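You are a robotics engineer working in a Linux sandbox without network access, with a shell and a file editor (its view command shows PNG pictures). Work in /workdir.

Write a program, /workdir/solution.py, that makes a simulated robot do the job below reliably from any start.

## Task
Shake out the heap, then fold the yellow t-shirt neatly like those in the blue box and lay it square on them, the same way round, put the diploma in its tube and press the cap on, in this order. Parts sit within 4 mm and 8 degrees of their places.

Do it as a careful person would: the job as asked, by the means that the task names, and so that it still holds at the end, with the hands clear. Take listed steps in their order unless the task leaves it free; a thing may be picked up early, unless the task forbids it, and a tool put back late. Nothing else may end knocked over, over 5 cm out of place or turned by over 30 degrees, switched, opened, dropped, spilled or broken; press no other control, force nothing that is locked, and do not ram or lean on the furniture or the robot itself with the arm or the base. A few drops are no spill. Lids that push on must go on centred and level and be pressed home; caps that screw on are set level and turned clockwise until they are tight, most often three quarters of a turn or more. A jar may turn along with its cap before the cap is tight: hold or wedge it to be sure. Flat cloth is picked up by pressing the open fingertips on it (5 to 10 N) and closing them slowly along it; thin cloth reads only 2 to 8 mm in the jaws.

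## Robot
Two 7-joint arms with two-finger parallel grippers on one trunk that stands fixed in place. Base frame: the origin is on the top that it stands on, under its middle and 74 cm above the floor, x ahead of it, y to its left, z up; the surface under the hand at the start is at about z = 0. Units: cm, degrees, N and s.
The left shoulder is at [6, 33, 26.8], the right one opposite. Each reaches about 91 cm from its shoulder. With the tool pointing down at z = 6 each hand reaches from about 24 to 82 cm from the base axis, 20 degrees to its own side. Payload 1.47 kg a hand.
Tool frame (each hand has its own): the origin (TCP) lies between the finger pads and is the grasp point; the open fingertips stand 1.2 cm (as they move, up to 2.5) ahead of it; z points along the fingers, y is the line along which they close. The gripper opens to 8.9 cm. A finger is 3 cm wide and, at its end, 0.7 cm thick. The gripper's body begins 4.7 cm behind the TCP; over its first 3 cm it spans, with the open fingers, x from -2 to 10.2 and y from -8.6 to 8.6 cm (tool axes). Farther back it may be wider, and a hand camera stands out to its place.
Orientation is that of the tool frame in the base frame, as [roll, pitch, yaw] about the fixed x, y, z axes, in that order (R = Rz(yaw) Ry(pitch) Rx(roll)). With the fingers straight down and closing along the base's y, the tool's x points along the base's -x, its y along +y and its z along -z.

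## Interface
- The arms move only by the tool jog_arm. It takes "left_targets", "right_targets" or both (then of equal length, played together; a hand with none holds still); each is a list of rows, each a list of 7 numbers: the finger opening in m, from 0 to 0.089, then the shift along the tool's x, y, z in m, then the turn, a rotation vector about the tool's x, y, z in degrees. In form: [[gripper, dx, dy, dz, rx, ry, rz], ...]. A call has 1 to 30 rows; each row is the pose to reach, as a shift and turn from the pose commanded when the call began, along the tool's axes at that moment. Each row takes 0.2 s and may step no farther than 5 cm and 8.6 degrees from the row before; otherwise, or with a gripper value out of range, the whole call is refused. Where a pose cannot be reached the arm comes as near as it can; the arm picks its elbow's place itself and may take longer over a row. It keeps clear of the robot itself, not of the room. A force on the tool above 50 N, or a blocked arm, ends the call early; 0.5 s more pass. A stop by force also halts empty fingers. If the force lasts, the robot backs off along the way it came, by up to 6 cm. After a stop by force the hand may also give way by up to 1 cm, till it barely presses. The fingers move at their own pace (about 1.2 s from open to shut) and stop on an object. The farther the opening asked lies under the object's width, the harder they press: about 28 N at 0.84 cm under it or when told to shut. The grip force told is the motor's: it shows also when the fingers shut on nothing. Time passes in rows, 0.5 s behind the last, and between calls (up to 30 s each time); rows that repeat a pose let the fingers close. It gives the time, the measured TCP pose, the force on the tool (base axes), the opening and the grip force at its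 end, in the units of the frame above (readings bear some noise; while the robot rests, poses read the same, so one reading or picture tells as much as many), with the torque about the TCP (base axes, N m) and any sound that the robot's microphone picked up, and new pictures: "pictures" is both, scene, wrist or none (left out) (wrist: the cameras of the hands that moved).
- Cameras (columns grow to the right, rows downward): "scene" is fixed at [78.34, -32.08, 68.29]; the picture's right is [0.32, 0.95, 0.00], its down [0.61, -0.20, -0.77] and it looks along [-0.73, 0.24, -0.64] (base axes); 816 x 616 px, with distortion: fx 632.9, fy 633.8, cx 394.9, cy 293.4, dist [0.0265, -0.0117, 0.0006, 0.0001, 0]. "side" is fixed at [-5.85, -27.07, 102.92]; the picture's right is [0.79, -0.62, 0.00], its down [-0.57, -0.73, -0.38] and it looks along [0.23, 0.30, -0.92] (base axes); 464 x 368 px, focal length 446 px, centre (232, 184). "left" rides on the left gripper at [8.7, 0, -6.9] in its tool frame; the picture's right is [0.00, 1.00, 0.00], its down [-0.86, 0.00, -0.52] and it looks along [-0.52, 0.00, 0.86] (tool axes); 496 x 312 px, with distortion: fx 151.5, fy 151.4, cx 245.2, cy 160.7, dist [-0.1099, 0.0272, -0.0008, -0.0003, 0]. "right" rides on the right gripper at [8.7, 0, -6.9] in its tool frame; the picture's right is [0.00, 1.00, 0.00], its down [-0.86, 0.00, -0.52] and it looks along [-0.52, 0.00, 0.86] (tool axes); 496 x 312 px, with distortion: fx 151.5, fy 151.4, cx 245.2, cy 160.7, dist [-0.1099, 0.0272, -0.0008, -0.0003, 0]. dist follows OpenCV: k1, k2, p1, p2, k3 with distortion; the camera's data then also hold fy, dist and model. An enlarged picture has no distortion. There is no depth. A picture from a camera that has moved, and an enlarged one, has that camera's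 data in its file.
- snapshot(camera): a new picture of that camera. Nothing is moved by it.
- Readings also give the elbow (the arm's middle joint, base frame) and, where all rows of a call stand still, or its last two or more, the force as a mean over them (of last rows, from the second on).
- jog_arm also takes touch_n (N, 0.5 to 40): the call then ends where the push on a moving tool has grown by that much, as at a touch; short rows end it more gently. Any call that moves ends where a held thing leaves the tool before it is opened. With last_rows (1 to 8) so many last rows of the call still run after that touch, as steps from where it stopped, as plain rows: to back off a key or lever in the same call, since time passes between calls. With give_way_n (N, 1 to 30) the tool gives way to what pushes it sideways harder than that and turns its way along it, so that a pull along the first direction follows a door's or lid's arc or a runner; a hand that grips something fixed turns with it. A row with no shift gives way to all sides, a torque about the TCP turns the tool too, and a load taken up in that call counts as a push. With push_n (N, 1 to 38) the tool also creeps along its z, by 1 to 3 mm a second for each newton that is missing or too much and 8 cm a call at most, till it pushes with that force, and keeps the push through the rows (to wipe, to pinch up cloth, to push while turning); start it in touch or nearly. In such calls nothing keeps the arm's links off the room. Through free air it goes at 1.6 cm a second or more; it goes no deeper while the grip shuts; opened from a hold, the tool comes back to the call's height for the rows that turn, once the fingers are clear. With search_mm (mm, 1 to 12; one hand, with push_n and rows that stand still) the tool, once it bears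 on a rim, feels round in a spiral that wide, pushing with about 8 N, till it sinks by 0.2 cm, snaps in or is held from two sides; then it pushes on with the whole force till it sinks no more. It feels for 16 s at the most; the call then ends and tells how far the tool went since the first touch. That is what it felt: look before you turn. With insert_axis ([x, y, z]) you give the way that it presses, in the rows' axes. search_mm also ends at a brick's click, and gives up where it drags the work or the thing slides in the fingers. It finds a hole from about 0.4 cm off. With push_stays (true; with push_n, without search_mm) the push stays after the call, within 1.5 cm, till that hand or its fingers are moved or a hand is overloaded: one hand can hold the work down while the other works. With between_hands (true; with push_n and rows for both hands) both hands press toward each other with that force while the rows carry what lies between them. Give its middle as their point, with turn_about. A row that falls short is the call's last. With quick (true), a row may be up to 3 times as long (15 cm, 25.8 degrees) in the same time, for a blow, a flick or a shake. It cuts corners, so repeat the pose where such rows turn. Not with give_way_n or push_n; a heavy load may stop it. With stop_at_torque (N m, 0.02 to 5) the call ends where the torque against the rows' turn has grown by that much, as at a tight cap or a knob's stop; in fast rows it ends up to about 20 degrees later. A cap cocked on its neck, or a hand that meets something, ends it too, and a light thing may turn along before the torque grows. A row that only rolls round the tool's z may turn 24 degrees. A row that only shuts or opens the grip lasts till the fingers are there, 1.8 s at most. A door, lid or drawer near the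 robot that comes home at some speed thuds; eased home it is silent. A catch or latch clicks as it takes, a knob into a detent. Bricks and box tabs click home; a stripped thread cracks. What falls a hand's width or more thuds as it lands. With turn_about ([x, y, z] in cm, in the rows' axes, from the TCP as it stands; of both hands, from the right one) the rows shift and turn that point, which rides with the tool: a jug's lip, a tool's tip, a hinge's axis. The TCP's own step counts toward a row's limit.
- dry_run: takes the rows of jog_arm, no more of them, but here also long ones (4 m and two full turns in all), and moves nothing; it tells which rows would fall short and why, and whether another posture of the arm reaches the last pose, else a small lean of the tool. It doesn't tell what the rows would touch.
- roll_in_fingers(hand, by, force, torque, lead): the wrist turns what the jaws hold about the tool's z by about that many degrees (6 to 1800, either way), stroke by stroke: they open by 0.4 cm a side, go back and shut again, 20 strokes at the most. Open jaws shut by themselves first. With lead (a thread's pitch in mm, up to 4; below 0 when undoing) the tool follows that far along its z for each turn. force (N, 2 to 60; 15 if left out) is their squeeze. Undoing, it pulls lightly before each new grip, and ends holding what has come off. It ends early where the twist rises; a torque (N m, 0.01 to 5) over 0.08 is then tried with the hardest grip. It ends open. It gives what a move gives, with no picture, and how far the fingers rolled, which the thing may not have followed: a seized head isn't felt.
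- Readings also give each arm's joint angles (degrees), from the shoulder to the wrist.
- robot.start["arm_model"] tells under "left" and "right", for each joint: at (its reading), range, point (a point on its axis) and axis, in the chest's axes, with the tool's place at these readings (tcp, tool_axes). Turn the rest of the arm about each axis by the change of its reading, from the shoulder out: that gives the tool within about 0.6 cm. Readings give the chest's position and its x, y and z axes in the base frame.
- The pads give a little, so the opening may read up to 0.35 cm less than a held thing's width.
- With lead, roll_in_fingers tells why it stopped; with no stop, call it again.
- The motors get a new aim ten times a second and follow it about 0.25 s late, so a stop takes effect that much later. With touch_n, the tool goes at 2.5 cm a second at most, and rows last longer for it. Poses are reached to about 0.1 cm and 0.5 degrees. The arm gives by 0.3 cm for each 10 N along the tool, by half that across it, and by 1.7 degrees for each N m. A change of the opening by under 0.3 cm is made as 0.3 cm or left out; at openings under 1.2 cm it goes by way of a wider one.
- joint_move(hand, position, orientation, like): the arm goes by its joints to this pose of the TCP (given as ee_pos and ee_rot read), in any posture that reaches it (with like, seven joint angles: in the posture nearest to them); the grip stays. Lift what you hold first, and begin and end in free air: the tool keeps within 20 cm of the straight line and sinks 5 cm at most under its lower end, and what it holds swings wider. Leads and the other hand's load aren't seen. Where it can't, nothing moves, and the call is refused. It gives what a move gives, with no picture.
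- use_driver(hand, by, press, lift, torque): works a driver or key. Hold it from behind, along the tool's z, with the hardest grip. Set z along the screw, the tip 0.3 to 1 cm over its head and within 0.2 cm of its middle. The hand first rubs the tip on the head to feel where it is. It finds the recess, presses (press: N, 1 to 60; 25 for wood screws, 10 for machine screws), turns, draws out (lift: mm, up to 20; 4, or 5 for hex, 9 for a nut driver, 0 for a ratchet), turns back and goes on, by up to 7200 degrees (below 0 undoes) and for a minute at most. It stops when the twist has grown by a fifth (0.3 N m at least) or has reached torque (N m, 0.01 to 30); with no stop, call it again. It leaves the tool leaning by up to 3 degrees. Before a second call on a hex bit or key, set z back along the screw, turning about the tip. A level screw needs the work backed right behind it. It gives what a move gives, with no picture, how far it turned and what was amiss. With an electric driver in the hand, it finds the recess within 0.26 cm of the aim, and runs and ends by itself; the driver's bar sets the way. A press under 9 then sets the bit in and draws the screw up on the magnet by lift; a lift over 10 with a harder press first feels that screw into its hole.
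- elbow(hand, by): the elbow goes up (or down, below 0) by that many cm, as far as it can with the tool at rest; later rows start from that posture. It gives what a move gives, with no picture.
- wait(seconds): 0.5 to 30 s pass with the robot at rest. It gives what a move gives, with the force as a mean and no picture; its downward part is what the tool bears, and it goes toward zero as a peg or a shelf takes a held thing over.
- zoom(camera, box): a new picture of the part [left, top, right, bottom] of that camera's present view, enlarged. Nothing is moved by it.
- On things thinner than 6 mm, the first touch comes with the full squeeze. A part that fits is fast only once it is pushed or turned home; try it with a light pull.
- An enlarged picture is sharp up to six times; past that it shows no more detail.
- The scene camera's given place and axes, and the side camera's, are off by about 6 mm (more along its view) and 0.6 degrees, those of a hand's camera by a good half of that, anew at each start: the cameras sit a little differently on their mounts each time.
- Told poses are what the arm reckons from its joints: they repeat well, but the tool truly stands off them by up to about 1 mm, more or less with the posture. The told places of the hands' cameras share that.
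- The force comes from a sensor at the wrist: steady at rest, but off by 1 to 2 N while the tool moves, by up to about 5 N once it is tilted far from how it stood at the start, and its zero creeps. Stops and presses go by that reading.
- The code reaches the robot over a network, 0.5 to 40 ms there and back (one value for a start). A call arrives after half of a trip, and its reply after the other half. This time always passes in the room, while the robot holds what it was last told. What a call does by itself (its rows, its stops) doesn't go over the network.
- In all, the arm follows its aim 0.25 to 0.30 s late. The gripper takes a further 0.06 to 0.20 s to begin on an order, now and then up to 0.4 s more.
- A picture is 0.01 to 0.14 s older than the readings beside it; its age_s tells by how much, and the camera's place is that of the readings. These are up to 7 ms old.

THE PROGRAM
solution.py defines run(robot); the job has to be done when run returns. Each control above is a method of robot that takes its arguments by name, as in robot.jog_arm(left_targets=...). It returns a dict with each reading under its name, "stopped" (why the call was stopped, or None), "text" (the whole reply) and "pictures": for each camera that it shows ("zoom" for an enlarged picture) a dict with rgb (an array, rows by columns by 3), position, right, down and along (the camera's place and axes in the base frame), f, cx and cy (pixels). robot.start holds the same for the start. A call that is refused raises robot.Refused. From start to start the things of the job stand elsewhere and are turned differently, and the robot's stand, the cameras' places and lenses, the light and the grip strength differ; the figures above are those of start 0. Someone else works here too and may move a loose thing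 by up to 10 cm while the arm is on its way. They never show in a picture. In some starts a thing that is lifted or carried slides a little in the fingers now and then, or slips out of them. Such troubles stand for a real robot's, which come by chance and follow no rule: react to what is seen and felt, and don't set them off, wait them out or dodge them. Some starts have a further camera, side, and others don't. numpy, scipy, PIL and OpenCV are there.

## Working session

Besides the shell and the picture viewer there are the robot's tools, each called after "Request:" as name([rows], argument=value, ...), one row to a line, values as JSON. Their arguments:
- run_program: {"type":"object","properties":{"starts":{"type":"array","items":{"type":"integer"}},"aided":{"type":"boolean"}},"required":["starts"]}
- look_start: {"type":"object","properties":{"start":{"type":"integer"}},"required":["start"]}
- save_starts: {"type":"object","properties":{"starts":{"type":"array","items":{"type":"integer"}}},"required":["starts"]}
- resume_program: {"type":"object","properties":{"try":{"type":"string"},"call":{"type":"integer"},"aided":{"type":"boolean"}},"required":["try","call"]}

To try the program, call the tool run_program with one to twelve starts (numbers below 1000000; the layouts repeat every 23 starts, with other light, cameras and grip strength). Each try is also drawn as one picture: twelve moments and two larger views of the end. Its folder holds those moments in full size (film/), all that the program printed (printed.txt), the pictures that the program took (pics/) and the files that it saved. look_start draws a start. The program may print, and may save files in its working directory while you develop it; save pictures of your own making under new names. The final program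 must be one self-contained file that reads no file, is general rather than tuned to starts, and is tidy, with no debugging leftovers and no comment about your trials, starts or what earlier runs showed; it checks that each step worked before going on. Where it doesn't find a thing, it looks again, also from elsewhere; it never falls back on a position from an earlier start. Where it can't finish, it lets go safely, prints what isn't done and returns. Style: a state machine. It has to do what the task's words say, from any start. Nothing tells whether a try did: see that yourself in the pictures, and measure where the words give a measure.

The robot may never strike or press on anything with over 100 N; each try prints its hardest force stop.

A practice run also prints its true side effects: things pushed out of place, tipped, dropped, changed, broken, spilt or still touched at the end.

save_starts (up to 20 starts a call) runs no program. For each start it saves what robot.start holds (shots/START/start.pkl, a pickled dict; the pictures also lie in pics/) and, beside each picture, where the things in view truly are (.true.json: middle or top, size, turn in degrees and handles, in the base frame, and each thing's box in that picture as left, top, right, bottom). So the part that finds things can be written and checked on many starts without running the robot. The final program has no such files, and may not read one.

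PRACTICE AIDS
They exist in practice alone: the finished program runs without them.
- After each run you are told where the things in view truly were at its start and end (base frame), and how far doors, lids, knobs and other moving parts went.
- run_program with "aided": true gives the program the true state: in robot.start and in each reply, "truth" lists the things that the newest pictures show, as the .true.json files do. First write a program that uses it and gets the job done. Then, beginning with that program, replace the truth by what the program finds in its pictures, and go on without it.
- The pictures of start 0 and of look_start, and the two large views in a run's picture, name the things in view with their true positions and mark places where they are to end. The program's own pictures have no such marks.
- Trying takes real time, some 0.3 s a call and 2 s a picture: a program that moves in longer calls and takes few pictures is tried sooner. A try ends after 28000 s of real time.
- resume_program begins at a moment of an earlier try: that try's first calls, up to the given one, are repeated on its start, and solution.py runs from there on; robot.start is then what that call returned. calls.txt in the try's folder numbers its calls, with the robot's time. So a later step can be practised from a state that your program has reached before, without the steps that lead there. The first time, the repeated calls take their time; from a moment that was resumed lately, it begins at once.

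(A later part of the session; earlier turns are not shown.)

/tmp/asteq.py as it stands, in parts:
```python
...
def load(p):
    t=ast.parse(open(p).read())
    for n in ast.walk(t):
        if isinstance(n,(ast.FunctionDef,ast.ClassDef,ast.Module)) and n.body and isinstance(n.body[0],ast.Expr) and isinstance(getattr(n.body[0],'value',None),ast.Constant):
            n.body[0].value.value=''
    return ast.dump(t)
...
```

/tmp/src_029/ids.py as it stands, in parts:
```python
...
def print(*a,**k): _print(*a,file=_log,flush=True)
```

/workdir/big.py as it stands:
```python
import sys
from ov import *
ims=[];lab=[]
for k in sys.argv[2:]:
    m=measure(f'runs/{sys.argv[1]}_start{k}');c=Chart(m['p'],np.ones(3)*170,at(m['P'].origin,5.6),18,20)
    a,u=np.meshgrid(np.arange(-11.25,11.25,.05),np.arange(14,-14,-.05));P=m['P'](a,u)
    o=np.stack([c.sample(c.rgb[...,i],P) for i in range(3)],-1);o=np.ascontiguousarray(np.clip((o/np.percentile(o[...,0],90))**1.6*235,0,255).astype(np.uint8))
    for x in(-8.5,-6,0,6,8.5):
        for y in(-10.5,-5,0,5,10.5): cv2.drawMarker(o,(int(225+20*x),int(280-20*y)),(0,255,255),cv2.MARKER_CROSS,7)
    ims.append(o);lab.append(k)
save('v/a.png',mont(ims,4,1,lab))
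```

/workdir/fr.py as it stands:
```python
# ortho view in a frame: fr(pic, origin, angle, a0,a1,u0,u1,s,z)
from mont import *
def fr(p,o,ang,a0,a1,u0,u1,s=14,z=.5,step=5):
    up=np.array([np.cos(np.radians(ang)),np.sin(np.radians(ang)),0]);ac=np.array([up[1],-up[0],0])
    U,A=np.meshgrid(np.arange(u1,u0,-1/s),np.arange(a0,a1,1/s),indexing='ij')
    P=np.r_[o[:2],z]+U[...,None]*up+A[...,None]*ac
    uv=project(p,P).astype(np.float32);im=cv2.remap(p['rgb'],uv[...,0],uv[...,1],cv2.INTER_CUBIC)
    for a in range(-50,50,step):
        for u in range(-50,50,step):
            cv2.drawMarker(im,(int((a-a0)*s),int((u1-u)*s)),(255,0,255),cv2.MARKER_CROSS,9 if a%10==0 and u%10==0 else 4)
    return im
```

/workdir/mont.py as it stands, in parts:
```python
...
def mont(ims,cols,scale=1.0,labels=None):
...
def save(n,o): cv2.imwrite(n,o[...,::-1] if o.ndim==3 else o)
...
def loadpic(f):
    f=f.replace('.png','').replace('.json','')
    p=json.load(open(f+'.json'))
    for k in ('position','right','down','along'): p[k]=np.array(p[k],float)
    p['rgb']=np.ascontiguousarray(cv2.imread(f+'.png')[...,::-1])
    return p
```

Request:
run_program(starts=[93,94,95,96,97,98,99,112,113,114,115,116])

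```text
start 93: the program ran to its end; ended at 287 s after 126 calls; force stops 0; side effects: none; picture: runs/029_start93/film.png
truly, at the start (base frame, cm): yellow t-shirt middle [17.2, -12.8, 3.2], its own corners (two of the hem, then the upper outer ends) [[25.1, -12.4, 0.2], [17.9, -13.3, 0.1], [12.2, -3.0, 0.1], [22.7, -20.5, 0.1]], the middle of its top edge [8.8, -10.6, 0.5], 20% lying open; rolled diploma middle [41.0, -18.4, 8.0], turned 0.0 degrees; gold tube cap middle [41.0, -26.9, 1.6], turned 0.0 degrees; blue diploma tube middle [41.0, -9.9, 8.5], turned 0.0 degrees; diploma board middle [41.0, -17.9, 2.3], turned 0.0 degrees
truly, at the end (base frame, cm): yellow t-shirt middle [-23.4, -13.0, 6.3], its own corners (two of the hem, then the upper outer ends) [[-29.5, -5.5, 5.4], [-22.0, -3.5, 5.0], [-28.9, -6.9, 6.0], [-20.2, -8.1, 6.8]], the middle of its top edge [-28.6, -4.1, 5.1], 25% lying open; rolled diploma middle [41.1, -9.8, 8.4], turned 1.0 degrees; gold tube cap middle [41.1, -9.9, 16.1], turned 1.0 degrees; blue diploma tube middle [41.1, -9.9, 8.5], turned 1.0 degrees; diploma board middle [41.0, -17.9, 2.3], turned 0.0 degrees; tea towel middle [34.1, 29.2, 2.5], its own corners [[36.4, 26.7, 0.2], [31.9, 42.9, 0.0], [39.7, 35.0, 1.3], [39.0, 15.2, 0.1]], 17% lying open

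start 94: the program ran to its end; ended at 286 s after 129 calls; force stops 0; side effects: none; picture: runs/029_start94/film.png
truly, at the start (base frame, cm): yellow t-shirt middle [17.2, -12.8, 3.2], its own corners (two of the hem, then the upper outer ends) [[25.1, -12.4, 0.2], [17.9, -13.3, 0.1], [12.2, -3.0, 0.1], [22.7, -20.5, 0.1]], the middle of its top edge [8.8, -10.6, 0.5], 20% lying open; rolled diploma middle [41.0, -18.4, 8.0], turned 0.0 degrees; gold tube cap middle [41.0, -26.9, 1.6], turned 0.0 degrees; blue diploma tube middle [41.0, -9.9, 8.5], turned 0.0 degrees; diploma board middle [41.0, -17.9, 2.3], turned 0.0 degrees; tea towel middle [34.2, 29.2, 2.6], its own corners [[36.4, 26.7, 0.2], [31.9, 42.9, 0.0], [39.6, 35.1, 1.2], [39.0, 15.2, 0.1]], 17% lying open
truly, at the end (base frame, cm): yellow t-shirt middle [-23.7, -18.3, 6.2], its own corners (two of the hem, then the upper outer ends) [[-29.7, -11.1, 5.9], [-25.6, -8.8, 5.7], [-28.4, -16.0, 5.5], [-21.6, -14.9, 5.9]], the middle of its top edge [-26.8, -7.8, 4.8], 25% lying open; rolled diploma middle [41.1, -10.0, 8.4], turned 1.0 degrees; gold tube cap middle [41.0, -9.9, 16.1], turned 1.0 degrees; blue diploma tube middle [41.0, -9.9, 8.5], turned 1.0 degrees; tea towel middle [34.2, 29.2, 2.5], its own corners [[36.4, 26.7, 0.2], [31.9, 42.9, 0.0], [39.6, 34.9, 0.8], [38.9, 15.0, 0.1]], 17% lying open; diploma board middle [41.0, -17.9, 2.3], turned 0.0 degrees

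start 95: the program ran to its end; ended at 269 s after 128 calls; force stops 0; side effects: none; picture: runs/029_start95/film.png
truly, at the start (base frame, cm): yellow t-shirt middle [17.2, -12.8, 3.2], its own corners (two of the hem, then the upper outer ends) [[25.1, -12.4, 0.2], [17.9, -13.3, 0.1], [12.2, -3.0, 0.1], [22.7, -20.5, 0.1]], the middle of its top edge [8.8, -10.6, 0.5], 20% lying open; rolled diploma middle [41.0, -18.4, 8.0], turned 0.0 degrees; gold tube cap middle [41.0, -26.9, 1.6], turned 0.0 degrees; blue diploma tube middle [41.0, -9.9, 8.5], turned 0.0 degrees; diploma board middle [41.0, -17.9, 2.3], turned 0.0 degrees
truly, at the end (base frame, cm): yellow t-shirt middle [-23.9, -19.6, 6.4], its own corners (two of the hem, then the upper outer ends) [[-25.8, -9.6, 5.4], [-19.7, -10.0, 5.1], [-24.6, -13.4, 5.8], [-20.8, -16.3, 6.2]], the middle of its top edge [-22.6, -9.6, 5.2], 24% lying open; rolled diploma middle [41.1, -9.9, 8.4], turned 1.0 degrees; gold tube cap middle [41.1, -9.9, 16.1], turned 3.0 degrees; blue diploma tube middle [41.1, -9.9, 8.5], turned 2.0 degrees; tea towel middle [34.2, 29.2, 2.5], its own corners [[36.4, 26.7, 0.2], [31.9, 42.9, 0.0], [39.6, 35.0, 1.1], [39.0, 15.2, 0.1]], 17% lying open; diploma board middle [41.0, -17.9, 2.3], turned 0.0 degrees

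start 96: the program ran to its end; ended at 279 s after 135 calls; force stops 0; side effects: none; picture: runs/029_start96/film.png
truly, at the start (base frame, cm): yellow t-shirt middle [17.8, -11.0, 3.2], its own corners (two of the hem, then the upper outer ends) [[9.9, -11.5, 0.2], [17.1, -10.6, 0.1], [22.7, -20.8, 0.1], [12.3, -3.3, 0.1]], the middle of its top edge [26.2, -13.2, 0.5], 20% lying open; rolled diploma middle [41.0, -18.4, 8.0], turned 0.0 degrees; gold tube cap middle [41.0, -26.9, 1.6], turned 0.0 degrees; blue diploma tube middle [41.0, -9.9, 8.5], turned 0.0 degrees; diploma board middle [41.0, -17.9, 2.3], turned 0.0 degrees
truly, at the end (base frame, cm): yellow t-shirt middle [-22.3, -16.1, 6.3], its own corners (two of the hem, then the upper outer ends) [[-28.7, -11.2, 5.3], [-22.6, -9.4, 5.3], [-26.4, -14.6, 6.4], [-19.9, -10.4, 7.1]], the middle of its top edge [-24.8, -4.9, 4.7], 27% lying open; rolled diploma middle [41.0, -10.0, 8.4], turned 2.0 degrees; gold tube cap middle [41.1, -9.9, 16.1], turned 2.0 degrees; blue diploma tube middle [41.1, -9.9, 8.5], turned 2.0 degrees; diploma board middle [41.0, -17.9, 2.3], turned 0.0 degrees; tea towel middle [34.2, 29.2, 2.6], its own corners [[36.4, 26.7, 0.2], [31.9, 42.9, 0.0], [39.6, 35.0, 0.9], [39.0, 15.1, 0.1]], 17% lying open

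start 97: the program ran to its end; ended at 292 s after 130 calls; force stops 0; side effects: none; picture: runs/029_start97/film.png
truly, at the start (base frame, cm): yellow t-shirt middle [17.8, -11.0, 3.2], its own corners (two of the hem, then the upper outer ends) [[9.9, -11.5, 0.2], [17.1, -10.6, 0.1], [22.7, -20.8, 0.1], [12.3, -3.3, 0.1]], the middle of its top edge [26.2, -13.2, 0.5], 20% lying open; rolled diploma middle [41.0, -18.4, 8.0], turned 0.0 degrees; gold tube cap middle [41.0, -26.9, 1.6], turned 0.0 degrees; blue diploma tube middle [41.0, -9.9, 8.5], turned 0.0 degrees; diploma board middle [41.0, -17.9, 2.3], turned 0.0 degrees
truly, at the end (base frame, cm): yellow t-shirt middle [-23.4, -20.1, 6.4], its own corners (two of the hem, then the upper outer ends) [[-29.9, -11.8, 4.8], [-19.9, -10.9, 5.0], [-27.0, -16.7, 5.6], [-22.9, -16.6, 6.4]], the middle of its top edge [-26.3, -9.4, 4.7], 25% lying open; rolled diploma middle [41.0, -9.8, 8.4], turned 1.0 degrees; gold tube cap middle [41.1, -9.9, 16.1], turned 2.0 degrees; blue diploma tube middle [41.1, -9.9, 8.5], turned 2.0 degrees; diploma board middle [41.0, -17.9, 2.3], turned 0.0 degrees; tea towel middle [34.3, 29.1, 2.4], its own corners [[36.4, 26.7, 0.2], [31.9, 42.9, 0.0], [39.9, 34.0, 0.1], [38.8, 14.8, 0.1]], 17% lying open

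start 98: the program ran to its end; ended at 294 s after 132 calls; force stops 0; side effects: none; picture: runs/029_start98/film.png
truly, at the start (base frame, cm): yellow t-shirt middle [17.2, -12.8, 3.2], its own corners (two of the hem, then the upper outer ends) [[25.1, -12.4, 0.2], [17.9, -13.3, 0.1], [12.2, -3.0, 0.1], [22.7, -20.5, 0.1]], the middle of its top edge [8.8, -10.6, 0.5], 20% lying open; rolled diploma middle [41.0, -18.4, 8.0], turned 0.0 degrees; gold tube cap middle [41.0, -26.9, 1.6], turned 0.0 degrees; blue diploma tube middle [41.0, -9.9, 8.5], turned 0.0 degrees; diploma board middle [41.0, -17.9, 2.3], turned 0.0 degrees
truly, at the end (base frame, cm): yellow t-shirt middle [-27.1, -17.0, 6.1], its own corners (two of the hem, then the upper outer ends) [[-29.0, -7.9, 5.2], [-21.0, -9.6, 5.0], [-28.2, -14.4, 5.9], [-26.5, -13.0, 6.2]], the middle of its top edge [-25.5, -5.4, 4.7], 27% lying open; rolled diploma middle [41.2, -9.8, 8.4], turned 3.0 degrees; gold tube cap middle [41.2, -9.8, 16.1], turned 6.0 degrees; blue diploma tube middle [41.2, -9.8, 8.5], turned 3.0 degrees; tea towel middle [34.2, 29.1, 2.5], its own corners [[36.4, 26.7, 0.2], [31.9, 42.9, 0.0], [39.6, 34.9, 0.8], [39.0, 15.0, 0.1]], 17% lying open; diploma board middle [41.0, -17.9, 2.3], turned 0.0 degrees

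start 99: the program ran to its end; ended at 311 s after 130 calls; force stops 0; side effects: none; picture: runs/029_start99/film.png
truly, at the start (base frame, cm): yellow t-shirt middle [17.8, -11.0, 3.2], its own corners (two of the hem, then the upper outer ends) [[9.9, -11.5, 0.2], [17.1, -10.6, 0.1], [22.7, -20.8, 0.1], [12.3, -3.3, 0.1]], the middle of its top edge [26.2, -13.2, 0.5], 20% lying open; rolled diploma middle [41.0, -18.4, 8.0], turned 0.0 degrees; gold tube cap middle [41.0, -26.9, 1.6], turned 0.0 degrees; blue diploma tube middle [41.0, -9.9, 8.5], turned 0.0 degrees; diploma board middle [41.0, -17.9, 2.3], turned 0.0 degrees; tea towel middle [34.2, 29.2, 2.6], its own corners [[36.4, 26.7, 0.2], [31.9, 42.9, 0.0], [39.6, 35.1, 1.2], [39.0, 15.2, 0.1]], 17% lying open
truly, at the end (base frame, cm): yellow t-shirt middle [-24.3, -16.3, 6.2], its own corners (two of the hem, then the upper outer ends) [[-26.4, -11.0, 5.6], [-20.2, -7.8, 5.0], [-26.7, -9.9, 5.6], [-21.3, -11.3, 6.0]], the middle of its top edge [-24.9, -4.9, 4.7], 27% lying open; rolled diploma middle [41.0, -9.9, 8.4], turned 1.0 degrees; gold tube cap middle [41.0, -9.9, 16.1], turned 1.0 degrees; blue diploma tube middle [41.0, -9.9, 8.5], turned 0.0 degrees; tea towel middle [34.3, 29.1, 2.5], its own corners [[36.4, 26.7, 0.2], [31.9, 42.9, 0.0], [39.6, 34.8, 0.6], [39.0, 15.1, 0.1]], 17% lying open; diploma board middle [41.0, -17.9, 2.3], turned 0.0 degrees

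start 112: the program ran to its end; ended at 432 s after 203 calls; force stops 0; side effects: none; picture: runs/029_start112/film.png
truly, at the start (base frame, cm): yellow t-shirt middle [17.2, -12.8, 3.2], its own corners (two of the hem, then the upper outer ends) [[25.1, -12.4, 0.2], [17.9, -13.3, 0.1], [12.2, -3.0, 0.1], [22.7, -20.5, 0.1]], the middle of its top edge [8.8, -10.6, 0.5], 20% lying open; rolled diploma middle [41.0, -18.4, 8.0], turned 0.0 degrees; gold tube cap middle [41.0, -26.9, 1.6], turned 0.0 degrees; blue diploma tube middle [41.0, -9.9, 8.5], turned 0.0 degrees; diploma board middle [41.0, -17.9, 2.3], turned 0.0 degrees; tea towel middle [34.2, 29.2, 2.6], its own corners [[36.4, 26.7, 0.2], [31.9, 42.9, 0.0], [39.6, 35.1, 1.2], [39.0, 15.2, 0.1]], 17% lying open
truly, at the end (base frame, cm): yellow t-shirt middle [-26.7, -21.3, 6.2], its own corners (two of the hem, then the upper outer ends) [[-27.6, -11.8, 5.7], [-21.0, -12.0, 5.1], [-26.5, -17.9, 5.5], [-24.3, -18.8, 6.5]], the middle of its top edge [-26.6, -10.5, 4.9], 25% lying open; rolled diploma middle [41.1, -9.9, 8.4], turned -2.0 degrees; gold tube cap middle [41.0, -9.9, 16.1], turned -44.0 degrees; blue diploma tube middle [41.0, -9.9, 8.5], turned -1.0 degrees; diploma board middle [41.0, -17.9, 2.3], turned 0.0 degrees; tea towel middle [34.2, 29.1, 2.5], its own corners [[36.4, 26.7, 0.2], [31.9, 42.9, 0.0], [39.6, 34.8, 0.9], [39.0, 14.9, 0.1]], 17% lying open
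put_cap_on: the fingers met something above the cap

start 113: the program ran to its end; ended at 342 s after 181 calls; force stops 0; side effects: none; picture: runs/029_start113/film.png
truly, at the start (base frame, cm): yellow t-shirt middle [17.2, -12.8, 3.2], its own corners (two of the hem, then the upper outer ends) [[25.1, -12.4, 0.2], [17.9, -13.3, 0.1], [12.2, -3.0, 0.1], [22.7, -20.5, 0.1]], the middle of its top edge [8.8, -10.6, 0.5], 20% lying open; rolled diploma middle [41.0, -18.4, 8.0], turned 0.0 degrees; gold tube cap middle [41.0, -26.9, 1.6], turned 0.0 degrees; blue diploma tube middle [41.0, -9.9, 8.5], turned 0.0 degrees; diploma board middle [41.0, -17.9, 2.3], turned 0.0 degrees
truly, at the end (base frame, cm): yellow t-shirt middle [-25.3, -20.1, 6.2], its own corners (two of the hem, then the upper outer ends) [[-30.6, -11.5, 6.1], [-23.4, -10.8, 7.0], [-27.8, -16.1, 5.4], [-24.1, -16.0, 6.2]], the middle of its top edge [-28.4, -9.9, 5.6], 25% lying open; rolled diploma middle [41.1, -9.8, 8.4], turned -4.0 degrees; gold tube cap middle [40.9, -9.9, 16.1], turned -142.0 degrees; blue diploma tube middle [40.9, -9.9, 8.5], turned -4.0 degrees; tea towel middle [34.2, 29.1, 2.5], its own corners [[36.4, 26.7, 0.2], [31.9, 42.9, 0.0], [39.7, 34.8, 0.9], [39.0, 15.1, 0.1]], 17% lying open; diploma board middle [41.0, -17.9, 2.3], turned 0.0 degrees
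put_cap_on: the fingers met something above the cap

start 114: the program ran to its end; ended at 288 s after 128 calls; force stops 0; side effects: none; picture: runs/029_start114/film.png
truly, at the start (base frame, cm): yellow t-shirt middle [17.2, -12.8, 3.2], its own corners (two of the hem, then the upper outer ends) [[25.1, -12.4, 0.2], [17.9, -13.3, 0.1], [12.2, -3.0, 0.1], [22.7, -20.5, 0.1]], the middle of its top edge [8.8, -10.6, 0.5], 20% lying open; rolled diploma middle [41.0, -18.4, 8.0], turned 0.0 degrees; gold tube cap middle [41.0, -26.9, 1.6], turned 0.0 degrees; blue diploma tube middle [41.0, -9.9, 8.5], turned 0.0 degrees; diploma board middle [41.0, -17.9, 2.3], turned 0.0 degrees
truly, at the end (base frame, cm): yellow t-shirt middle [-23.9, -17.8, 6.1], its own corners (two of the hem, then the upper outer ends) [[-31.2, -7.5, 5.5], [-22.2, -8.5, 5.7], [-26.3, -13.9, 5.5], [-20.8, -14.6, 6.0]], the middle of its top edge [-24.6, -6.8, 4.7], 26% lying open; rolled diploma middle [41.0, -10.1, 8.4], turned 4.0 degrees; gold tube cap middle [41.0, -10.0, 16.1], turned 6.0 degrees; blue diploma tube middle [41.0, -10.0, 8.5], turned 3.0 degrees; diploma board middle [41.0, -17.9, 2.3], turned 0.0 degrees; tea towel middle [34.2, 29.2, 2.5], its own corners [[36.4, 26.7, 0.2], [31.9, 42.9, 0.0], [39.7, 34.9, 0.9], [38.9, 15.0, 0.1]], 17% lying open

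start 115: the program ran to its end; ended at 384 s after 167 calls; force stops 0; side effects: none; picture: runs/029_start115/film.png
truly, at the start (base frame, cm): yellow t-shirt middle [17.8, -11.0, 3.2], its own corners (two of the hem, then the upper outer ends) [[9.9, -11.5, 0.2], [17.1, -10.6, 0.1], [22.7, -20.8, 0.1], [12.3, -3.3, 0.1]], the middle of its top edge [26.2, -13.2, 0.5], 20% lying open; rolled diploma middle [41.0, -18.4, 8.0], turned 0.0 degrees; gold tube cap middle [41.0, -26.9, 1.6], turned 0.0 degrees; blue diploma tube middle [41.0, -9.9, 8.5], turned 0.0 degrees; diploma board middle [41.0, -17.9, 2.3], turned 0.0 degrees
truly, at the end (base frame, cm): yellow t-shirt middle [-23.7, -11.6, 6.3], its own corners (two of the hem, then the upper outer ends) [[-32.2, -4.8, 4.8], [-25.0, -0.3, 5.7], [-24.3, -9.1, 5.7], [-24.0, -9.8, 6.6]], the middle of its top edge [-28.4, -2.4, 5.4], 25% lying open; rolled diploma middle [41.0, -9.8, 8.4], turned 1.0 degrees; gold tube cap middle [41.1, -9.9, 16.1], turned 2.0 degrees; blue diploma tube middle [41.1, -9.9, 8.5], turned 1.0 degrees; tea towel middle [34.2, 29.2, 2.6], its own corners [[36.4, 26.7, 0.2], [31.9, 42.9, 0.0], [39.6, 35.0, 0.8], [38.9, 15.0, 0.1]], 17% lying open; diploma board middle [41.0, -17.9, 2.3], turned 0.0 degrees
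shake_out: the cloth is not in the fingers
shake_out: a hand fell short of its goal

start 116: the program ran to its end; ended at 285 s after 129 calls; force stops 0; side effects: none; picture: runs/029_start116/film.png
truly, at the start (base frame, cm): yellow t-shirt middle [17.2, -12.8, 3.2], its own corners (two of the hem, then the upper outer ends) [[25.1, -12.4, 0.2], [17.9, -13.3, 0.1], [12.2, -3.0, 0.1], [22.7, -20.5, 0.1]], the middle of its top edge [8.8, -10.6, 0.5], 20% lying open; rolled diploma middle [41.0, -18.4, 8.0], turned 0.0 degrees; gold tube cap middle [41.0, -26.9, 1.6], turned 0.0 degrees; blue diploma tube middle [41.0, -9.9, 8.5], turned 0.0 degrees; diploma board middle [41.0, -17.9, 2.3], turned 0.0 degrees; tea towel middle [34.2, 29.2, 2.6], its own corners [[36.4, 26.7, 0.2], [31.9, 42.9, 0.0], [39.6, 35.1, 1.2], [39.0, 15.2, 0.1]], 17% lying open
truly, at the end (base frame, cm): yellow t-shirt middle [-23.2, -13.6, 6.1], its own corners (two of the hem, then the upper outer ends) [[-31.9, -6.8, 5.7], [-24.5, -4.5, 6.6], [-26.3, -9.6, 5.3], [-22.0, -10.0, 6.1]], the middle of its top edge [-27.5, -3.9, 4.8], 27% lying open; rolled diploma middle [40.9, -9.9, 8.4], turned 0.0 degrees; gold tube cap middle [41.0, -9.9, 16.1], turned 0.0 degrees; blue diploma tube middle [41.0, -9.9, 8.5], turned 0.0 degrees; tea towel middle [34.2, 29.2, 2.5], its own corners [[36.4, 26.7, 0.2], [31.9, 42.9, 0.0], [39.7, 35.0, 1.1], [39.0, 15.2, 0.1]], 17% lying open; diploma board middle [41.0, -17.9, 2.3], turned 0.0 degrees
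```

```bash
cd /workdir && python ov.py 029; for s in 112 113 115; do echo == $s; cat runs/029_start$s/printed.txt; done; ls runs/029_start112/pics | tail -40; tail -100 runs/029_start112/calls.txt | cut -c1-200
```

```text
029_start93    L -0.1 -0.3 -0.5 R  1.9  1.2 -0.1 ends  1.0  0.9 ang -1.5 dsize  0.2  1.5 out 1.1 collar -1.6 star -0.1 -0.1
029_start94    L  0.1  0.1 -0.4 R  0.7  0.6  0.2 ends  1.1  1.0 ang -0.3 dsize -0.1  1.5 out 0.5 collar  0.7 star  1.4 -0.2
029_start95    L  0.9  0.8 -0.1 R  0.1  0.1 -0.2 ends -0.2  1.4 ang  0.8 dsize  0.0  0.8 out 0.7 collar  0.4 star  0.6 -1.9
029_start96    L  0.5  0.8  0.5 R  1.8  1.7  0.6 ends  0.6  1.3 ang -3.4 dsize  1.0  1.4 out 0.7 collar  1.1 star  1.6  1.3
029_start97    L  0.6  0.5 -0.1 R  0.9  0.8 -0.5 ends  0.7  1.3 ang  0.4 dsize -0.1  1.3 out 1.0 collar  0.8 star -0.0 -0.4
029_start98    L  1.7  1.3  0.8 R  0.6  0.4 -0.4 ends  1.9  0.2 ang  0.3 dsize  0.8  1.8 out 0.8 collar  0.1 star -0.5  0.9
029_start99    L  1.4  1.5  0.6 R  1.5  1.4 -0.2 ends  0.9  1.3 ang -3.2 dsize  1.1  1.7 out 1.0 collar -0.4 star -0.5  0.5
029_start112   L  0.5  0.4  0.7 R  0.0  0.1 -0.3 ends  0.4  1.3 ang -1.4 dsize  0.0  1.3 out 0.4 collar -0.7 star -0.3 -0.5
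029_start113   L  1.7  1.2  0.3 R  0.2  0.1 -0.1 ends  1.2  1.0 ang  3.3 dsize  0.5  1.2 out 0.7 collar  0.0 star  0.1 -0.5
029_start114   L  2.2  1.2  0.0 R  0.9  0.3 -0.3 ends  0.6  1.2 ang -0.8 dsize  0.6  1.3 out 1.6 collar  0.1 star -0.3 -0.3
029_start115   L  1.7  1.5  0.1 R  0.9  0.9  0.0 ends  1.3  0.4 ang  2.6 dsize  0.9  0.8 out 0.9 collar -0.1 star -0.3 -0.9
029_start116   L  1.3  0.9  0.2 R  0.6  0.5  0.3 ends  0.6  1.2 ang  1.5 dsize  0.7  1.1 out 0.7 collar  0.5 star  0.8 -0.6
median [1.1, 0.9, 0.2, 0.8, 0.6, -0.1, 0.8, 1.2, 0.0, 0.6, 1.3, 0.8, 0.1, -0.1, -0.4]
== 112
put_cap_on: the fingers met something above the cap
== 113
put_cap_on: the fingers met something above the cap
== 115
shake_out: the cloth is not in the fingers
shake_out: a hand fell short of its goal
170_right.json
170_right.png
171_zoom.json
171_zoom.png
180_right.json
180_right.png
181_zoom.json
181_zoom.png
190_right.json
190_right.png
191_zoom.json
191_zoom.png
193_right.json
193_right.png
194_zoom.json
194_zoom.png
205_right.json
205_right.png
206_zoom.json
206_zoom.png
208_right.json
208_right.png
209_zoom.json
209_zoom.png
211_right.json
211_right.png
212_zoom.json
212_zoom.png
215_right.json
215_right.png
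216_zoom.json
216_zoom.png
218_right.json
218_right.png
219_zoom.json
219_zoom.png
223_right.json
223_right.png
224_zoom.json
224_zoom.png
104 290.4 s zoom
105 292.0 s elbow
106 296.6 s jog_arm
107 297.5 s jog_arm
108 297.6 s snapshot
109 297.6 s zoom
110 299.6 s jog_arm
111 299.6 s snapshot
112 299.7 s zoom
113 304.3 s jog_arm
114 306.1 s jog_arm
115 306.1 s snapshot
116 306.2 s zoom
117 307.7 s elbow
118 309.5 s jog_arm
119 311.7 s jog_arm
120 313.2 s jog_arm
121 316.2 s jog_arm
122 317.0 s jog_arm
123 319.2 s jog_arm
124 323.6 s jog_arm
125 324.8 s jog_arm
126 325.8 s jog_arm
127 327.2 s jog_arm
128 327.2 s snapshot
129 327.3 s zoom
130 331.9 s jog_arm
131 332.9 s jog_arm
132 332.9 s snapshot
133 333.0 s zoom
134 335.6 s jog_arm
135 335.6 s snapshot
136 335.6 s zoom
137 340.3 s jog_arm
138 342.1 s jog_arm
139 342.1 s snapshot
140 342.1 s zoom
141 344.1 s jog_arm
142 346.2 s jog_arm
143 347.3 s wait
144 348.3 s wait
145 350.5 s jog_arm
146 351.7 s jog_arm
147 352.7 s wait
148 355.6 s jog_arm
149 355.6 s snapshot
150 355.7 s zoom
151 356.7 s wait
152 358.7 s joint_move
153 360.2 s joint_move
154 361.8 s jog_arm
155 365.6 s jog_arm
156 366.8 s jog_arm
157 368.5 s jog_arm
158 368.5 s snapshot
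159 368.6 s zoom
160 369.6 s jog_arm
161 369.6 s snapshot
162 369.7 s zoom
163 372.8 s jog_arm
164 375.0 s jog_arm
165 376.8 s jog_arm
166 381.2 s jog_arm
167 382.6 s jog_arm
168 385.0 s jog_arm
169 386.4 s jog_arm
170 387.6 s jog_arm
171 389.2 s jog_arm
172 389.2 s snapshot
173 389.3 s zoom
174 390.1 s jog_arm
175 390.1 s snapshot
176 390.2 s zoom
177 393.4 s jog_arm
178 393.4 s snapshot
179 393.5 s zoom
180 398.1 s jog_arm
181 399.2 s jog_arm
182 399.2 s snapshot
183 399.3 s zoom
184 401.2 s jog_arm
185 401.2 s snapshot
186 401.3 s zoom
187 405.9 s jog_arm
188 406.9 s jog_arm
189 406.9 s snapshot
190 407.0 s zoom
191 408.1 s jog_arm
192 410.3 s jog_arm
193 412.1 s jog_arm
194 415.7 s jog_arm
195 416.5 s jog_arm
196 419.0 s jog_arm
197 421.6 s jog_arm
198 423.6 s jog_arm
199 424.6 s jog_arm
200 425.6 s jog_arm
201 426.9 s jog_arm
202 430.0 s jog_arm
203 432.0 s jog_arm
```

View /workdir/v/a.png

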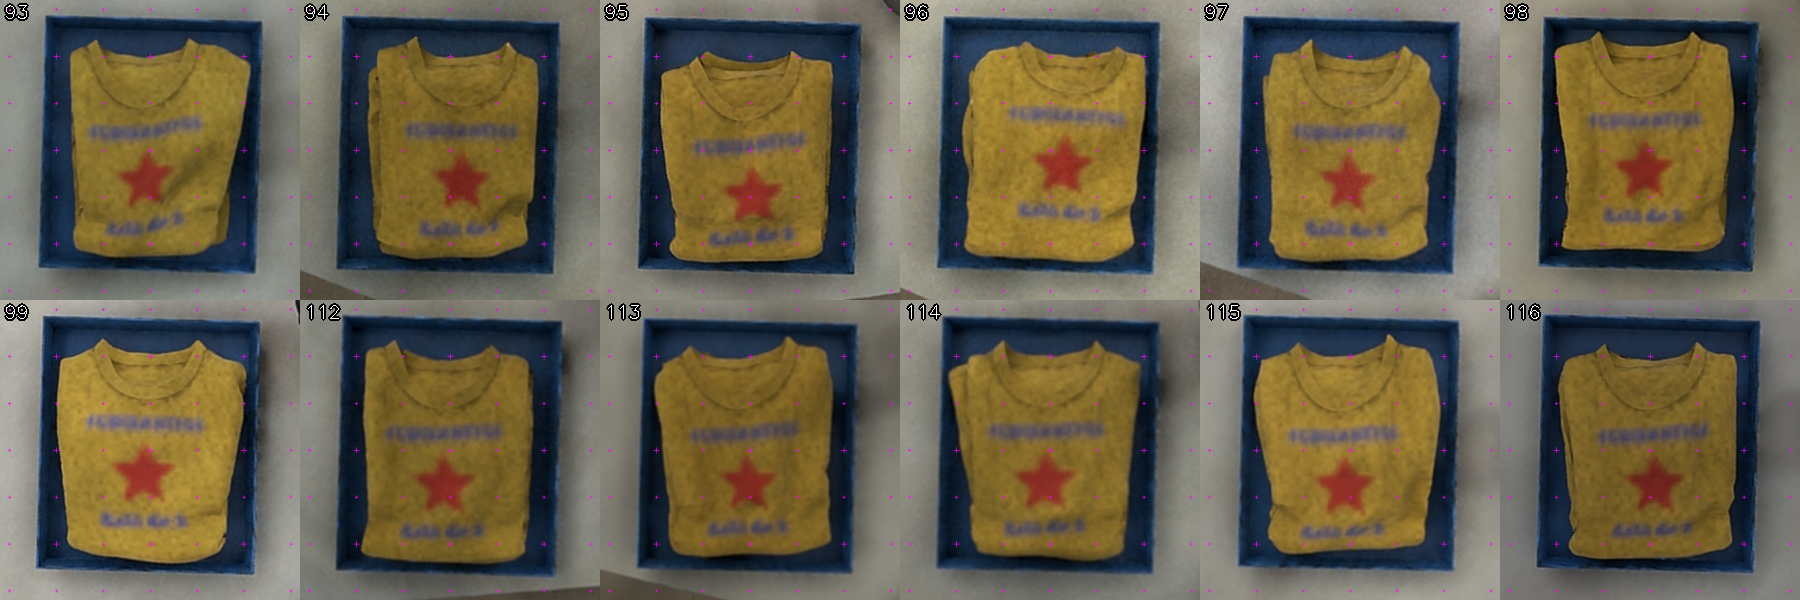

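```bash
cd /workdir && cat ov.py; ls runs/029_start112/pics | grep zoom.png | tr '\n' ' '; echo; ls runs/029_start113/pics | grep zoom.png | tr '\n' ' '; echo; grep -n "wait" runs/029_start113/calls.txt; diff <(sed -n '/^def find_round/,/^def find_lying/p' src/final_026.txt) <(sed -n '/^def find_round/,/^def find_lying/p' solution.py); diff <(sed -n '/def put_cap_on/,/def press_cap/p' src/final_026.txt) <(sed -n '/def put_cap_on/,/def press_cap/p' solution.py); diff <(sed -n '/def take/,/def press(/p' src/final_026.txt) <(sed -n '/def take/,/def press(/p' solution.py)
```

```text
# ov.py runs... : outline of the finished pile against the pile before, from the run's pictures alone
import sys,glob,json,re,os
from mont import *
from fr import fr
G={};exec(''.join(open(f'src/{n}.py').read() for n in('a_motion','c_see','c_shirt')),G);globals().update({k:G[k] for k in('Chart','Garment','Frame','table_colour','at','azimuth','wrap')})
def top(p,white,z):
    c=Chart(p,white,at(p['position'],z),28,8)
    for m in c.cloth():
        g=Garment(c,m);ar=c.morph(m,cv2.MORPH_DILATE,3)&~m
        if g.star is not None and c.blue[ar].mean()>.3: return g
def measure(d):
    Z=[(f,json.load(open(f[:-4]+'.json'))['position']) for f in sorted(glob.glob(d+'/pics/*_zoom.png'))]
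    white=table_colour(loadpic(Z[0][0]));z=[f for f,p in Z if p[0]<-8]
    if len(z)<2: return
    a=top(loadpic(z[0]),white,4.6);p=loadpic(z[-1]);b=top(p,white,5.6)
    if b is None: return
    P,S=a.box(azimuth(a.cells.mean(0)-a.star));F,S2=b.box(P.angle)
    x,y=P.local(b.edge);rows=[(np.abs(y-u)<3.4) for u in(7,0,-7)]
    X,Y=F.local(b.edge)
    return dict(P=P,p=p,left=[-x[r].min()-S[0]/2 for r in rows],right=[x[r].max()-S[0]/2 for r in rows],ends=[y.max()-S[1]/2,-y.min()-S[1]/2],ang=wrap(F.angle-P.angle),size=S2-S,
      out=max(np.abs(X).max()-S2[0]/2,np.abs(Y).max()-S2[1]/2),collar=F.local(b.collar(F.angle))[0],star=np.subtract(P.local(b.star),P.local(a.star)))
if __name__=='__main__':
  A=[];ims=[];lab=[]
  for run in sys.argv[1:]:
    for d in sorted(glob.glob(f'runs/{run}_start*'),key=lambda d:int(d.split('start')[1])):
        m=measure(d);lab.append(d.split('start')[1])
        if not m: print(d[5:],'-');ims.append(np.zeros((300,300,3),np.uint8));continue
        v=np.r_[m['left'],m['right'],m['ends'],m['ang'],m['size'],m['out'],m['collar'],m['star']];A.append(v)
        print('%-14s L %4.1f %4.1f %4.1f R %4.1f %4.1f %4.1f ends %4.1f %4.1f ang %4.1f dsize %4.1f %4.1f out %3.1f collar %4.1f star %4.1f %4.1f'%(d[5:],*v))
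        ims.append(cv2.resize(fr(m['p'],m['P'].origin,m['P'].angle,-16,16,-16,16,14,5.6),(300,300),interpolation=cv2.INTER_AREA))
  print('median',np.median(A,0).round(1).tolist());save('v/a.png',mont(ims,6,1,lab))
006_zoom.png 010_zoom.png 013_zoom.png 030_zoom.png 048_zoom.png 065_zoom.png 085_zoom.png 097_zoom.png 108_zoom.png 111_zoom.png 115_zoom.png 129_zoom.png 132_zoom.png 137_zoom.png 140_zoom.png 145_zoom.png 159_zoom.png 163_zoom.png 166_zoom.png 171_zoom.png 181_zoom.png 191_zoom.png 194_zoom.png 206_zoom.png 209_zoom.png 212_zoom.png 216_zoom.png 219_zoom.png 224_zoom.png 
006_zoom.png 010_zoom.png 013_zoom.png 031_zoom.png 053_zoom.png 069_zoom.png 081_zoom.png 086_zoom.png 091_zoom.png 104_zoom.png 108_zoom.png 113_zoom.png 116_zoom.png 121_zoom.png 135_zoom.png 140_zoom.png 143_zoom.png 147_zoom.png 158_zoom.png 168_zoom.png 171_zoom.png 184_zoom.png 187_zoom.png 190_zoom.png 194_zoom.png 197_zoom.png 202_zoom.png 
122:122 256.2 s wait
123:123 257.2 s wait
126:126 260.8 s wait
130:130 264.8 s wait
12c12
<             fits = chart.yellow[inside].mean() > 0.8 and chart.area(chart.yellow & chart.near(centre, 4)) < 27
---
>             fits = chart.golden[inside].mean() > 0.8 and chart.area(chart.yellow & chart.near(centre, 4)) < 27
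14a15,30
>     return None
> 
> 
> def shows_hollow(chart):
>     """Whether a close view of the cap shows its inner wall, which is redder than the rest."""
>     red, green, _ = chart.rgb[chart.near(find_round(chart, CAP), 0.8 * CAP.rim)].T
>     return np.ptp(np.percentile(green / (red + 0.01), [10, 90])) > 0.09
> 
> 
> def find_loose_cap(chart):
>     """A frame at the top of the cap however it lies, pointing along its narrowest way, or None."""
>     for mask in chart.blobs(chart.morph(chart.morph(chart.golden, cv2.MORPH_OPEN, 0.6), cv2.MORPH_CLOSE, 1.8), 4):
>         if chart.area(mask) < 27 and chart.area(chart.yellow & chart.near(chart.grid[mask].mean(0), 7)) < 32:
>             middle, (first, second), angle = cv2.minAreaRect(chart.outline(mask)[:, :2].astype(np.float32))
>             on_side = min(first, second) < 0.72 * max(first, second)
>             return Frame(at(middle, CAP.width if on_side else CAP.top), angle + 90 * (first > second))
3a4,5
>         if all(map(shows_hollow, self.close_ups)):
>             return self.turn_cap
23a24,36
>     def shift_cap(self, ways, leans, height):
>         """Sets the cap down on the turning place; the hand leans along a way, by one angle here and another there."""
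>         place, cap = self.turning_place(), self.found[CAP]
>         holds = [(Goal(self.low(cap - here / 70 * heading(way), 0.25), sides=(way,), tilt=here * heading(way)),
>                   {"sides": (place.angle,), "tilt": there * place.up, "give": 0})
>                  for here, there in leans for way in ways]
>         self.take(CAP, holds, place(0, 0, height), 0.3)
>         self.found[CAP] = place(0, 0, CAP.top)
>         self.hover(place(0, 0, 3))
>         self.hover(place(0, 0, 0.3), pace=0.3, touch_n=3)
>         self.hands.grip(["right"], 6.5)
>         self.hover(place(0, 0, 12))
> 
```

```bash
cd /workdir && python big.py 029 114 93 && cp v/a.png v/b.png
```

```text
(no output)
```

View /workdir/v/b.png

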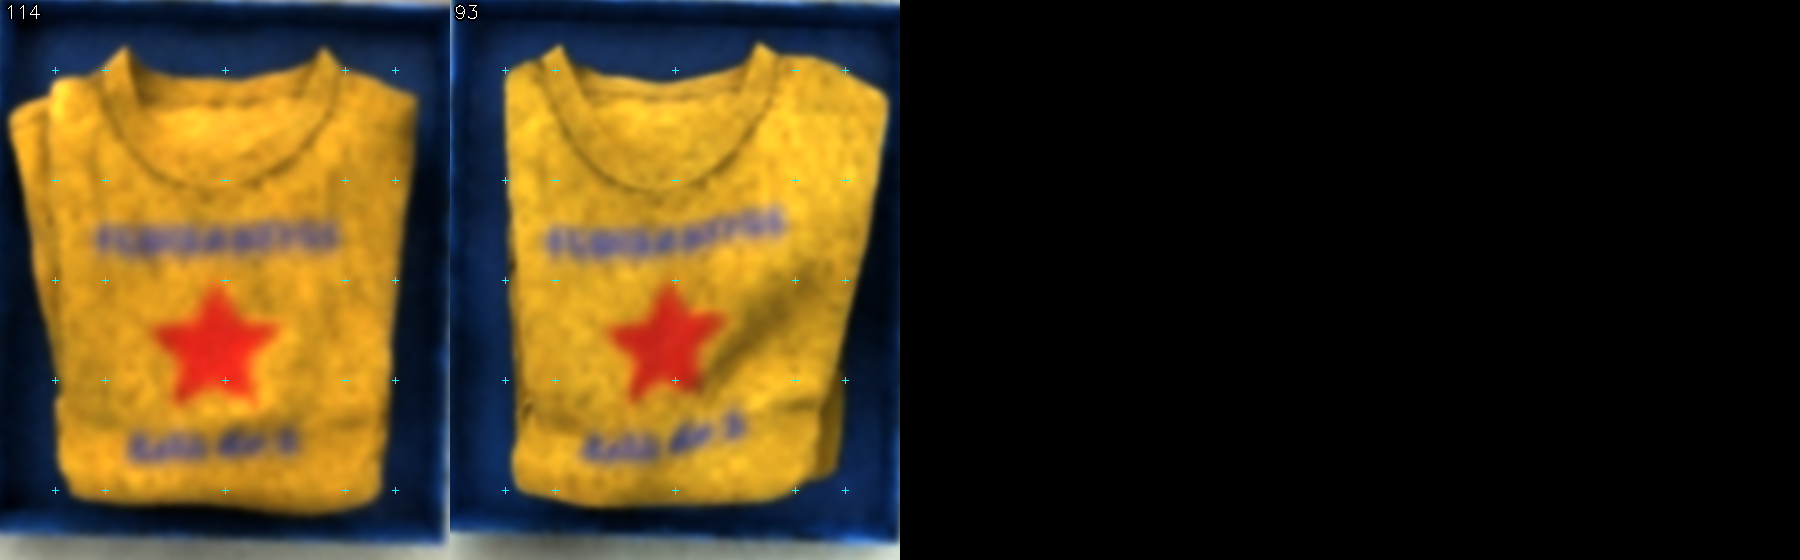

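```bash
cd /workdir && cat > t_c29.py <<'E'
import sys,glob,json
from mont import *
G={};exec(open('solution.py').read(),G)
ims=[];lab=[]
for s,ns in ((112,[13,137,140,145,159,163,166,171,181]),(113,[13,113,116,121,135,140,143,147,158])):
    d=f'runs/029_start{s}/pics'
    white=G['table_colour'](loadpic(d+'/006_zoom.png'))
    for n in ns:
        p=loadpic(f'{d}/{n:03d}_zoom.png')
        c=G['Chart'](p,white,np.array([41,-26.9,2.5]),5,24)
        try: r=G['find_round'](c,G['CAP'])
        except Exception as e: r=repr(e)
        print(s,n,np.round(p['position'],1),None if r is None else np.round(r,2) if not isinstance(r,str) else r)
        ims.append(cv2.resize(np.asarray(p['rgb']).astype(np.uint8),(330,208)));lab.append(f'{s} {n}')
save('v/a.png',mont(ims,5,1,lab))
E
python t_c29.py
```

```text
112 13 [24.  -4.  51.4] [ 41.08 -27.23   2.5 ]
112 137 [ 49.6 -11.7  30.8] None
112 140 [ 49.7 -20.6  29.6] None
112 145 [ 32.9 -16.2  29.8] [ 40.92 -27.23   2.5 ]
112 159 [36.8 -2.5 30.6] [ 40.88 -27.15   2.5 ]
112 163 [ 45.4 -17.6  30.8] None
112 166 [ 45.6 -34.6  19.3] [ 41.17 -26.82   2.5 ]
112 171 [ 36.9 -19.6  19.3] [ 40.83 -26.98   2.5 ]
112 181 [23.9 -4.3 51.5] [ 38.25 -24.19   2.5 ]
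113 13 [23.8 -4.1 51.4] [ 40.54 -26.36   2.5 ]
113 113 [ 49.4 -12.1  30.7] None
113 116 [ 49.2 -20.6  29.8] None
113 121 [ 32.4 -16.1  29.8] [ 40.75 -26.78   2.5 ]
113 135 [36.6 -2.4 30.6] [ 40.79 -26.57   2.5 ]
113 140 [ 45.2 -17.4  30.7] None
113 143 [ 45.4 -34.   19.3] [ 40.96 -27.19   2.5 ]
113 147 [ 36.5 -19.   19.4] [ 40.83 -26.61   2.5 ]
113 158 [23.8 -3.8 51.3] None
```

View /workdir/v/a.png

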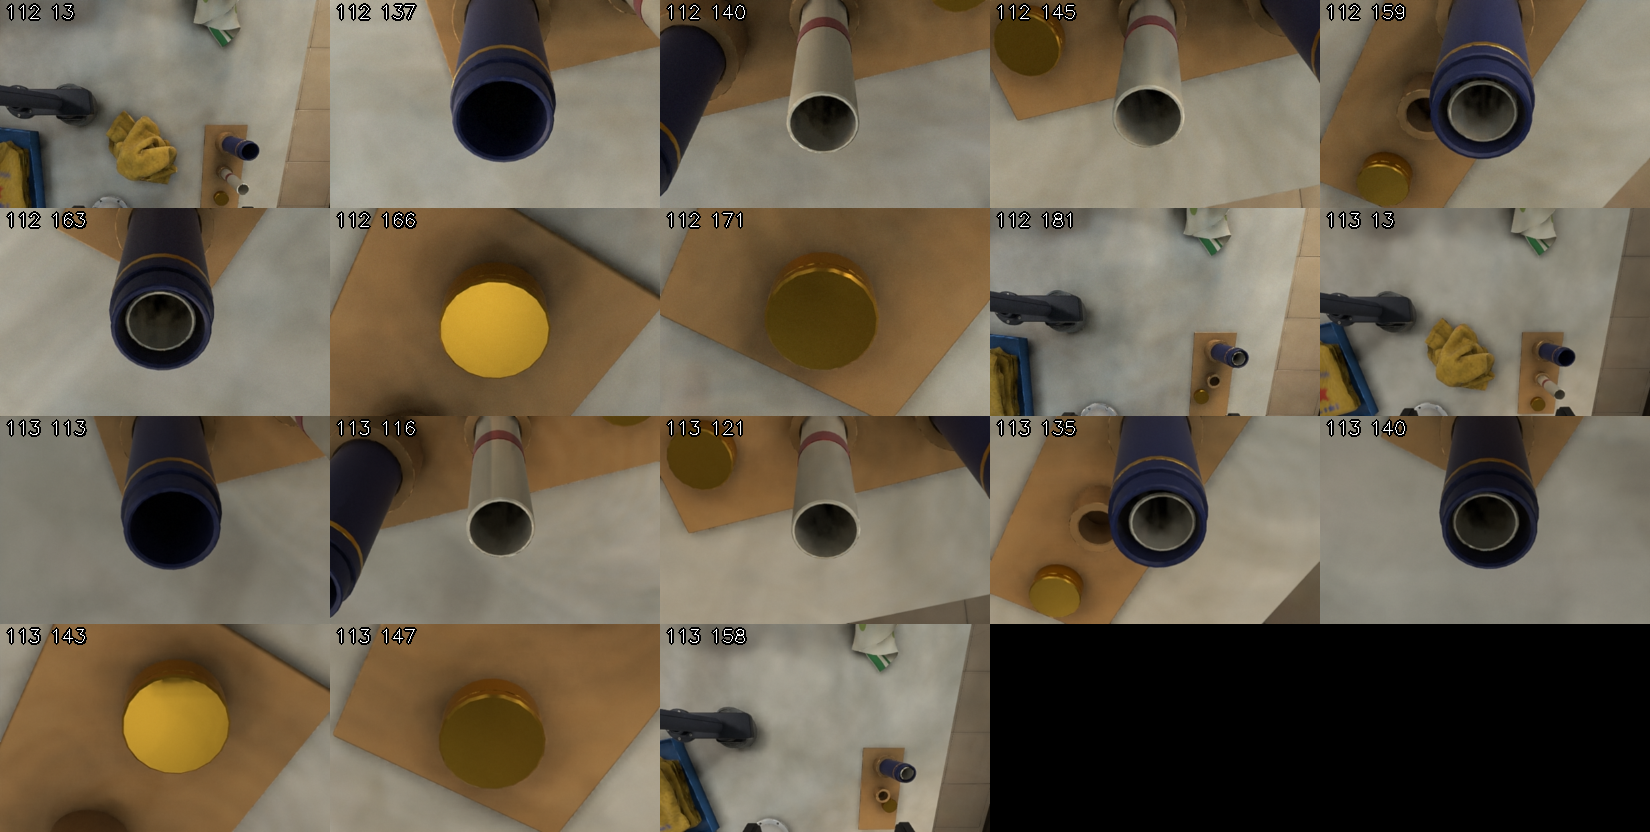

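```bash
cd /workdir && sed -n 876,895p solution.py && cat > t_pat.py <<'E'
from ov import *
for d in sorted(glob.glob('runs/0*_start*')):
    fs=sorted(glob.glob(d+'/pics/*_zoom.png'))
    if not fs: continue
    Z=[(f,json.load(open(f[:-4]+'.json'))['position']) for f in fs]
    z=[f for f,p in Z if p[0]<-8]
    if len(z)>2: print(d,[os.path.basename(f) for f in z])
E
python t_pat.py; python ov.py 022 025 026 | awk '{print $1, $(NF-6), $(NF-5)}' | sort -k3 -n | tail -12
```

```text
    def box(self, angle):
        """The middle and direction (the one nearest to angle) of a folded shirt, and its width and length."""
        step = (np.roll(self.edge, 4 * self.chart.scale, axis=0) - self.edge)[:, :2] @ [1, 1j]
        square = np.degrees(np.angle((step ** 4).sum())) / 4
        for _ in range(3):
            off = (np.degrees(np.angle(step)) - square + 45) % 90 - 45
            square += np.average(off, weights=np.exp(-(off / 12) ** 2))
        frame = Frame(np.zeros(3), angle + (square - angle + 45) % 90 - 45)
        across, up = frame.local(self.cells)
        sides, ends = np.percentile(across, [5, 95]), np.percentile(up, [0.3, 99.7])
        return Frame(frame(sides.mean(), ends.mean()), frame.angle), np.array([np.ptp(sides) / 0.9, np.ptp(ends) + 0.4])

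    def bulge(self, frame, size):
        """Where it sticks out farthest over a rectangle: a frame on that edge pointing outward, and how far."""
        edges = [Frame(frame.turned(90 * i)(0, size[1 - i % 2] / 2), frame.angle + 90 * i) for i in range(4)]
        edge = max(edges, key=lambda edge: edge.local(self.edge)[1].max())
        along, out = edge.local(self.edge)
        return Frame(edge(np.median(along[out > out.max() - 0.7]), 0), edge.angle), out.max()

    def end(self, toward):
runs/012_start5 ['014_zoom.png', '129_zoom.png', '132_zoom.png', '135_zoom.png', '139_zoom.png']
runs/013_start0 ['014_zoom.png', '134_zoom.png', '137_zoom.png']
runs/013_start2 ['014_zoom.png', '131_zoom.png', '134_zoom.png', '137_zoom.png', '140_zoom.png']
runs/015_start12 ['014_zoom.png', '113_zoom.png', '130_zoom.png']
runs/015_start15 ['014_zoom.png', '117_zoom.png', '134_zoom.png']
runs/015_start16 ['014_zoom.png', '119_zoom.png', '136_zoom.png']
runs/015_start2 ['014_zoom.png', '114_zoom.png', '131_zoom.png']
runs/015_start4 ['014_zoom.png', '141_zoom.png', '157_zoom.png']
runs/015_start7 ['016_zoom.png', '114_zoom.png', '131_zoom.png']
runs/015_start9 ['014_zoom.png', '115_zoom.png', '132_zoom.png']
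runs/020_start10 ['092_zoom.png', '236_zoom.png', '277_zoom.png']
runs/020_start12 ['083_zoom.png', '398_zoom.png', '422_zoom.png']
runs/024_start25 ['086_zoom.png', '113_zoom.png', '125_zoom.png', '135_zoom.png', '145_zoom.png']
runs/024_start26 ['089_zoom.png', '116_zoom.png', '126_zoom.png', '136_zoom.png', '146_zoom.png']
runs/024_start39 ['090_zoom.png', '114_zoom.png', '124_zoom.png', '134_zoom.png', '144_zoom.png']
runs/026_start81 ['091_zoom.png', '114_zoom.png', '122_zoom.png']
022_start50 out 1.0
022_start67 out 1.0
025_start76 out 1.0
025_start78 out 1.0
022_start46 out 1.1
022_start68 out 1.1
022_start48 out 1.2
025_start70 out 1.2
025_start71 out 1.2
022_start58 out 1.3
022_start49 out 1.4
026_start81 out 1.5
```

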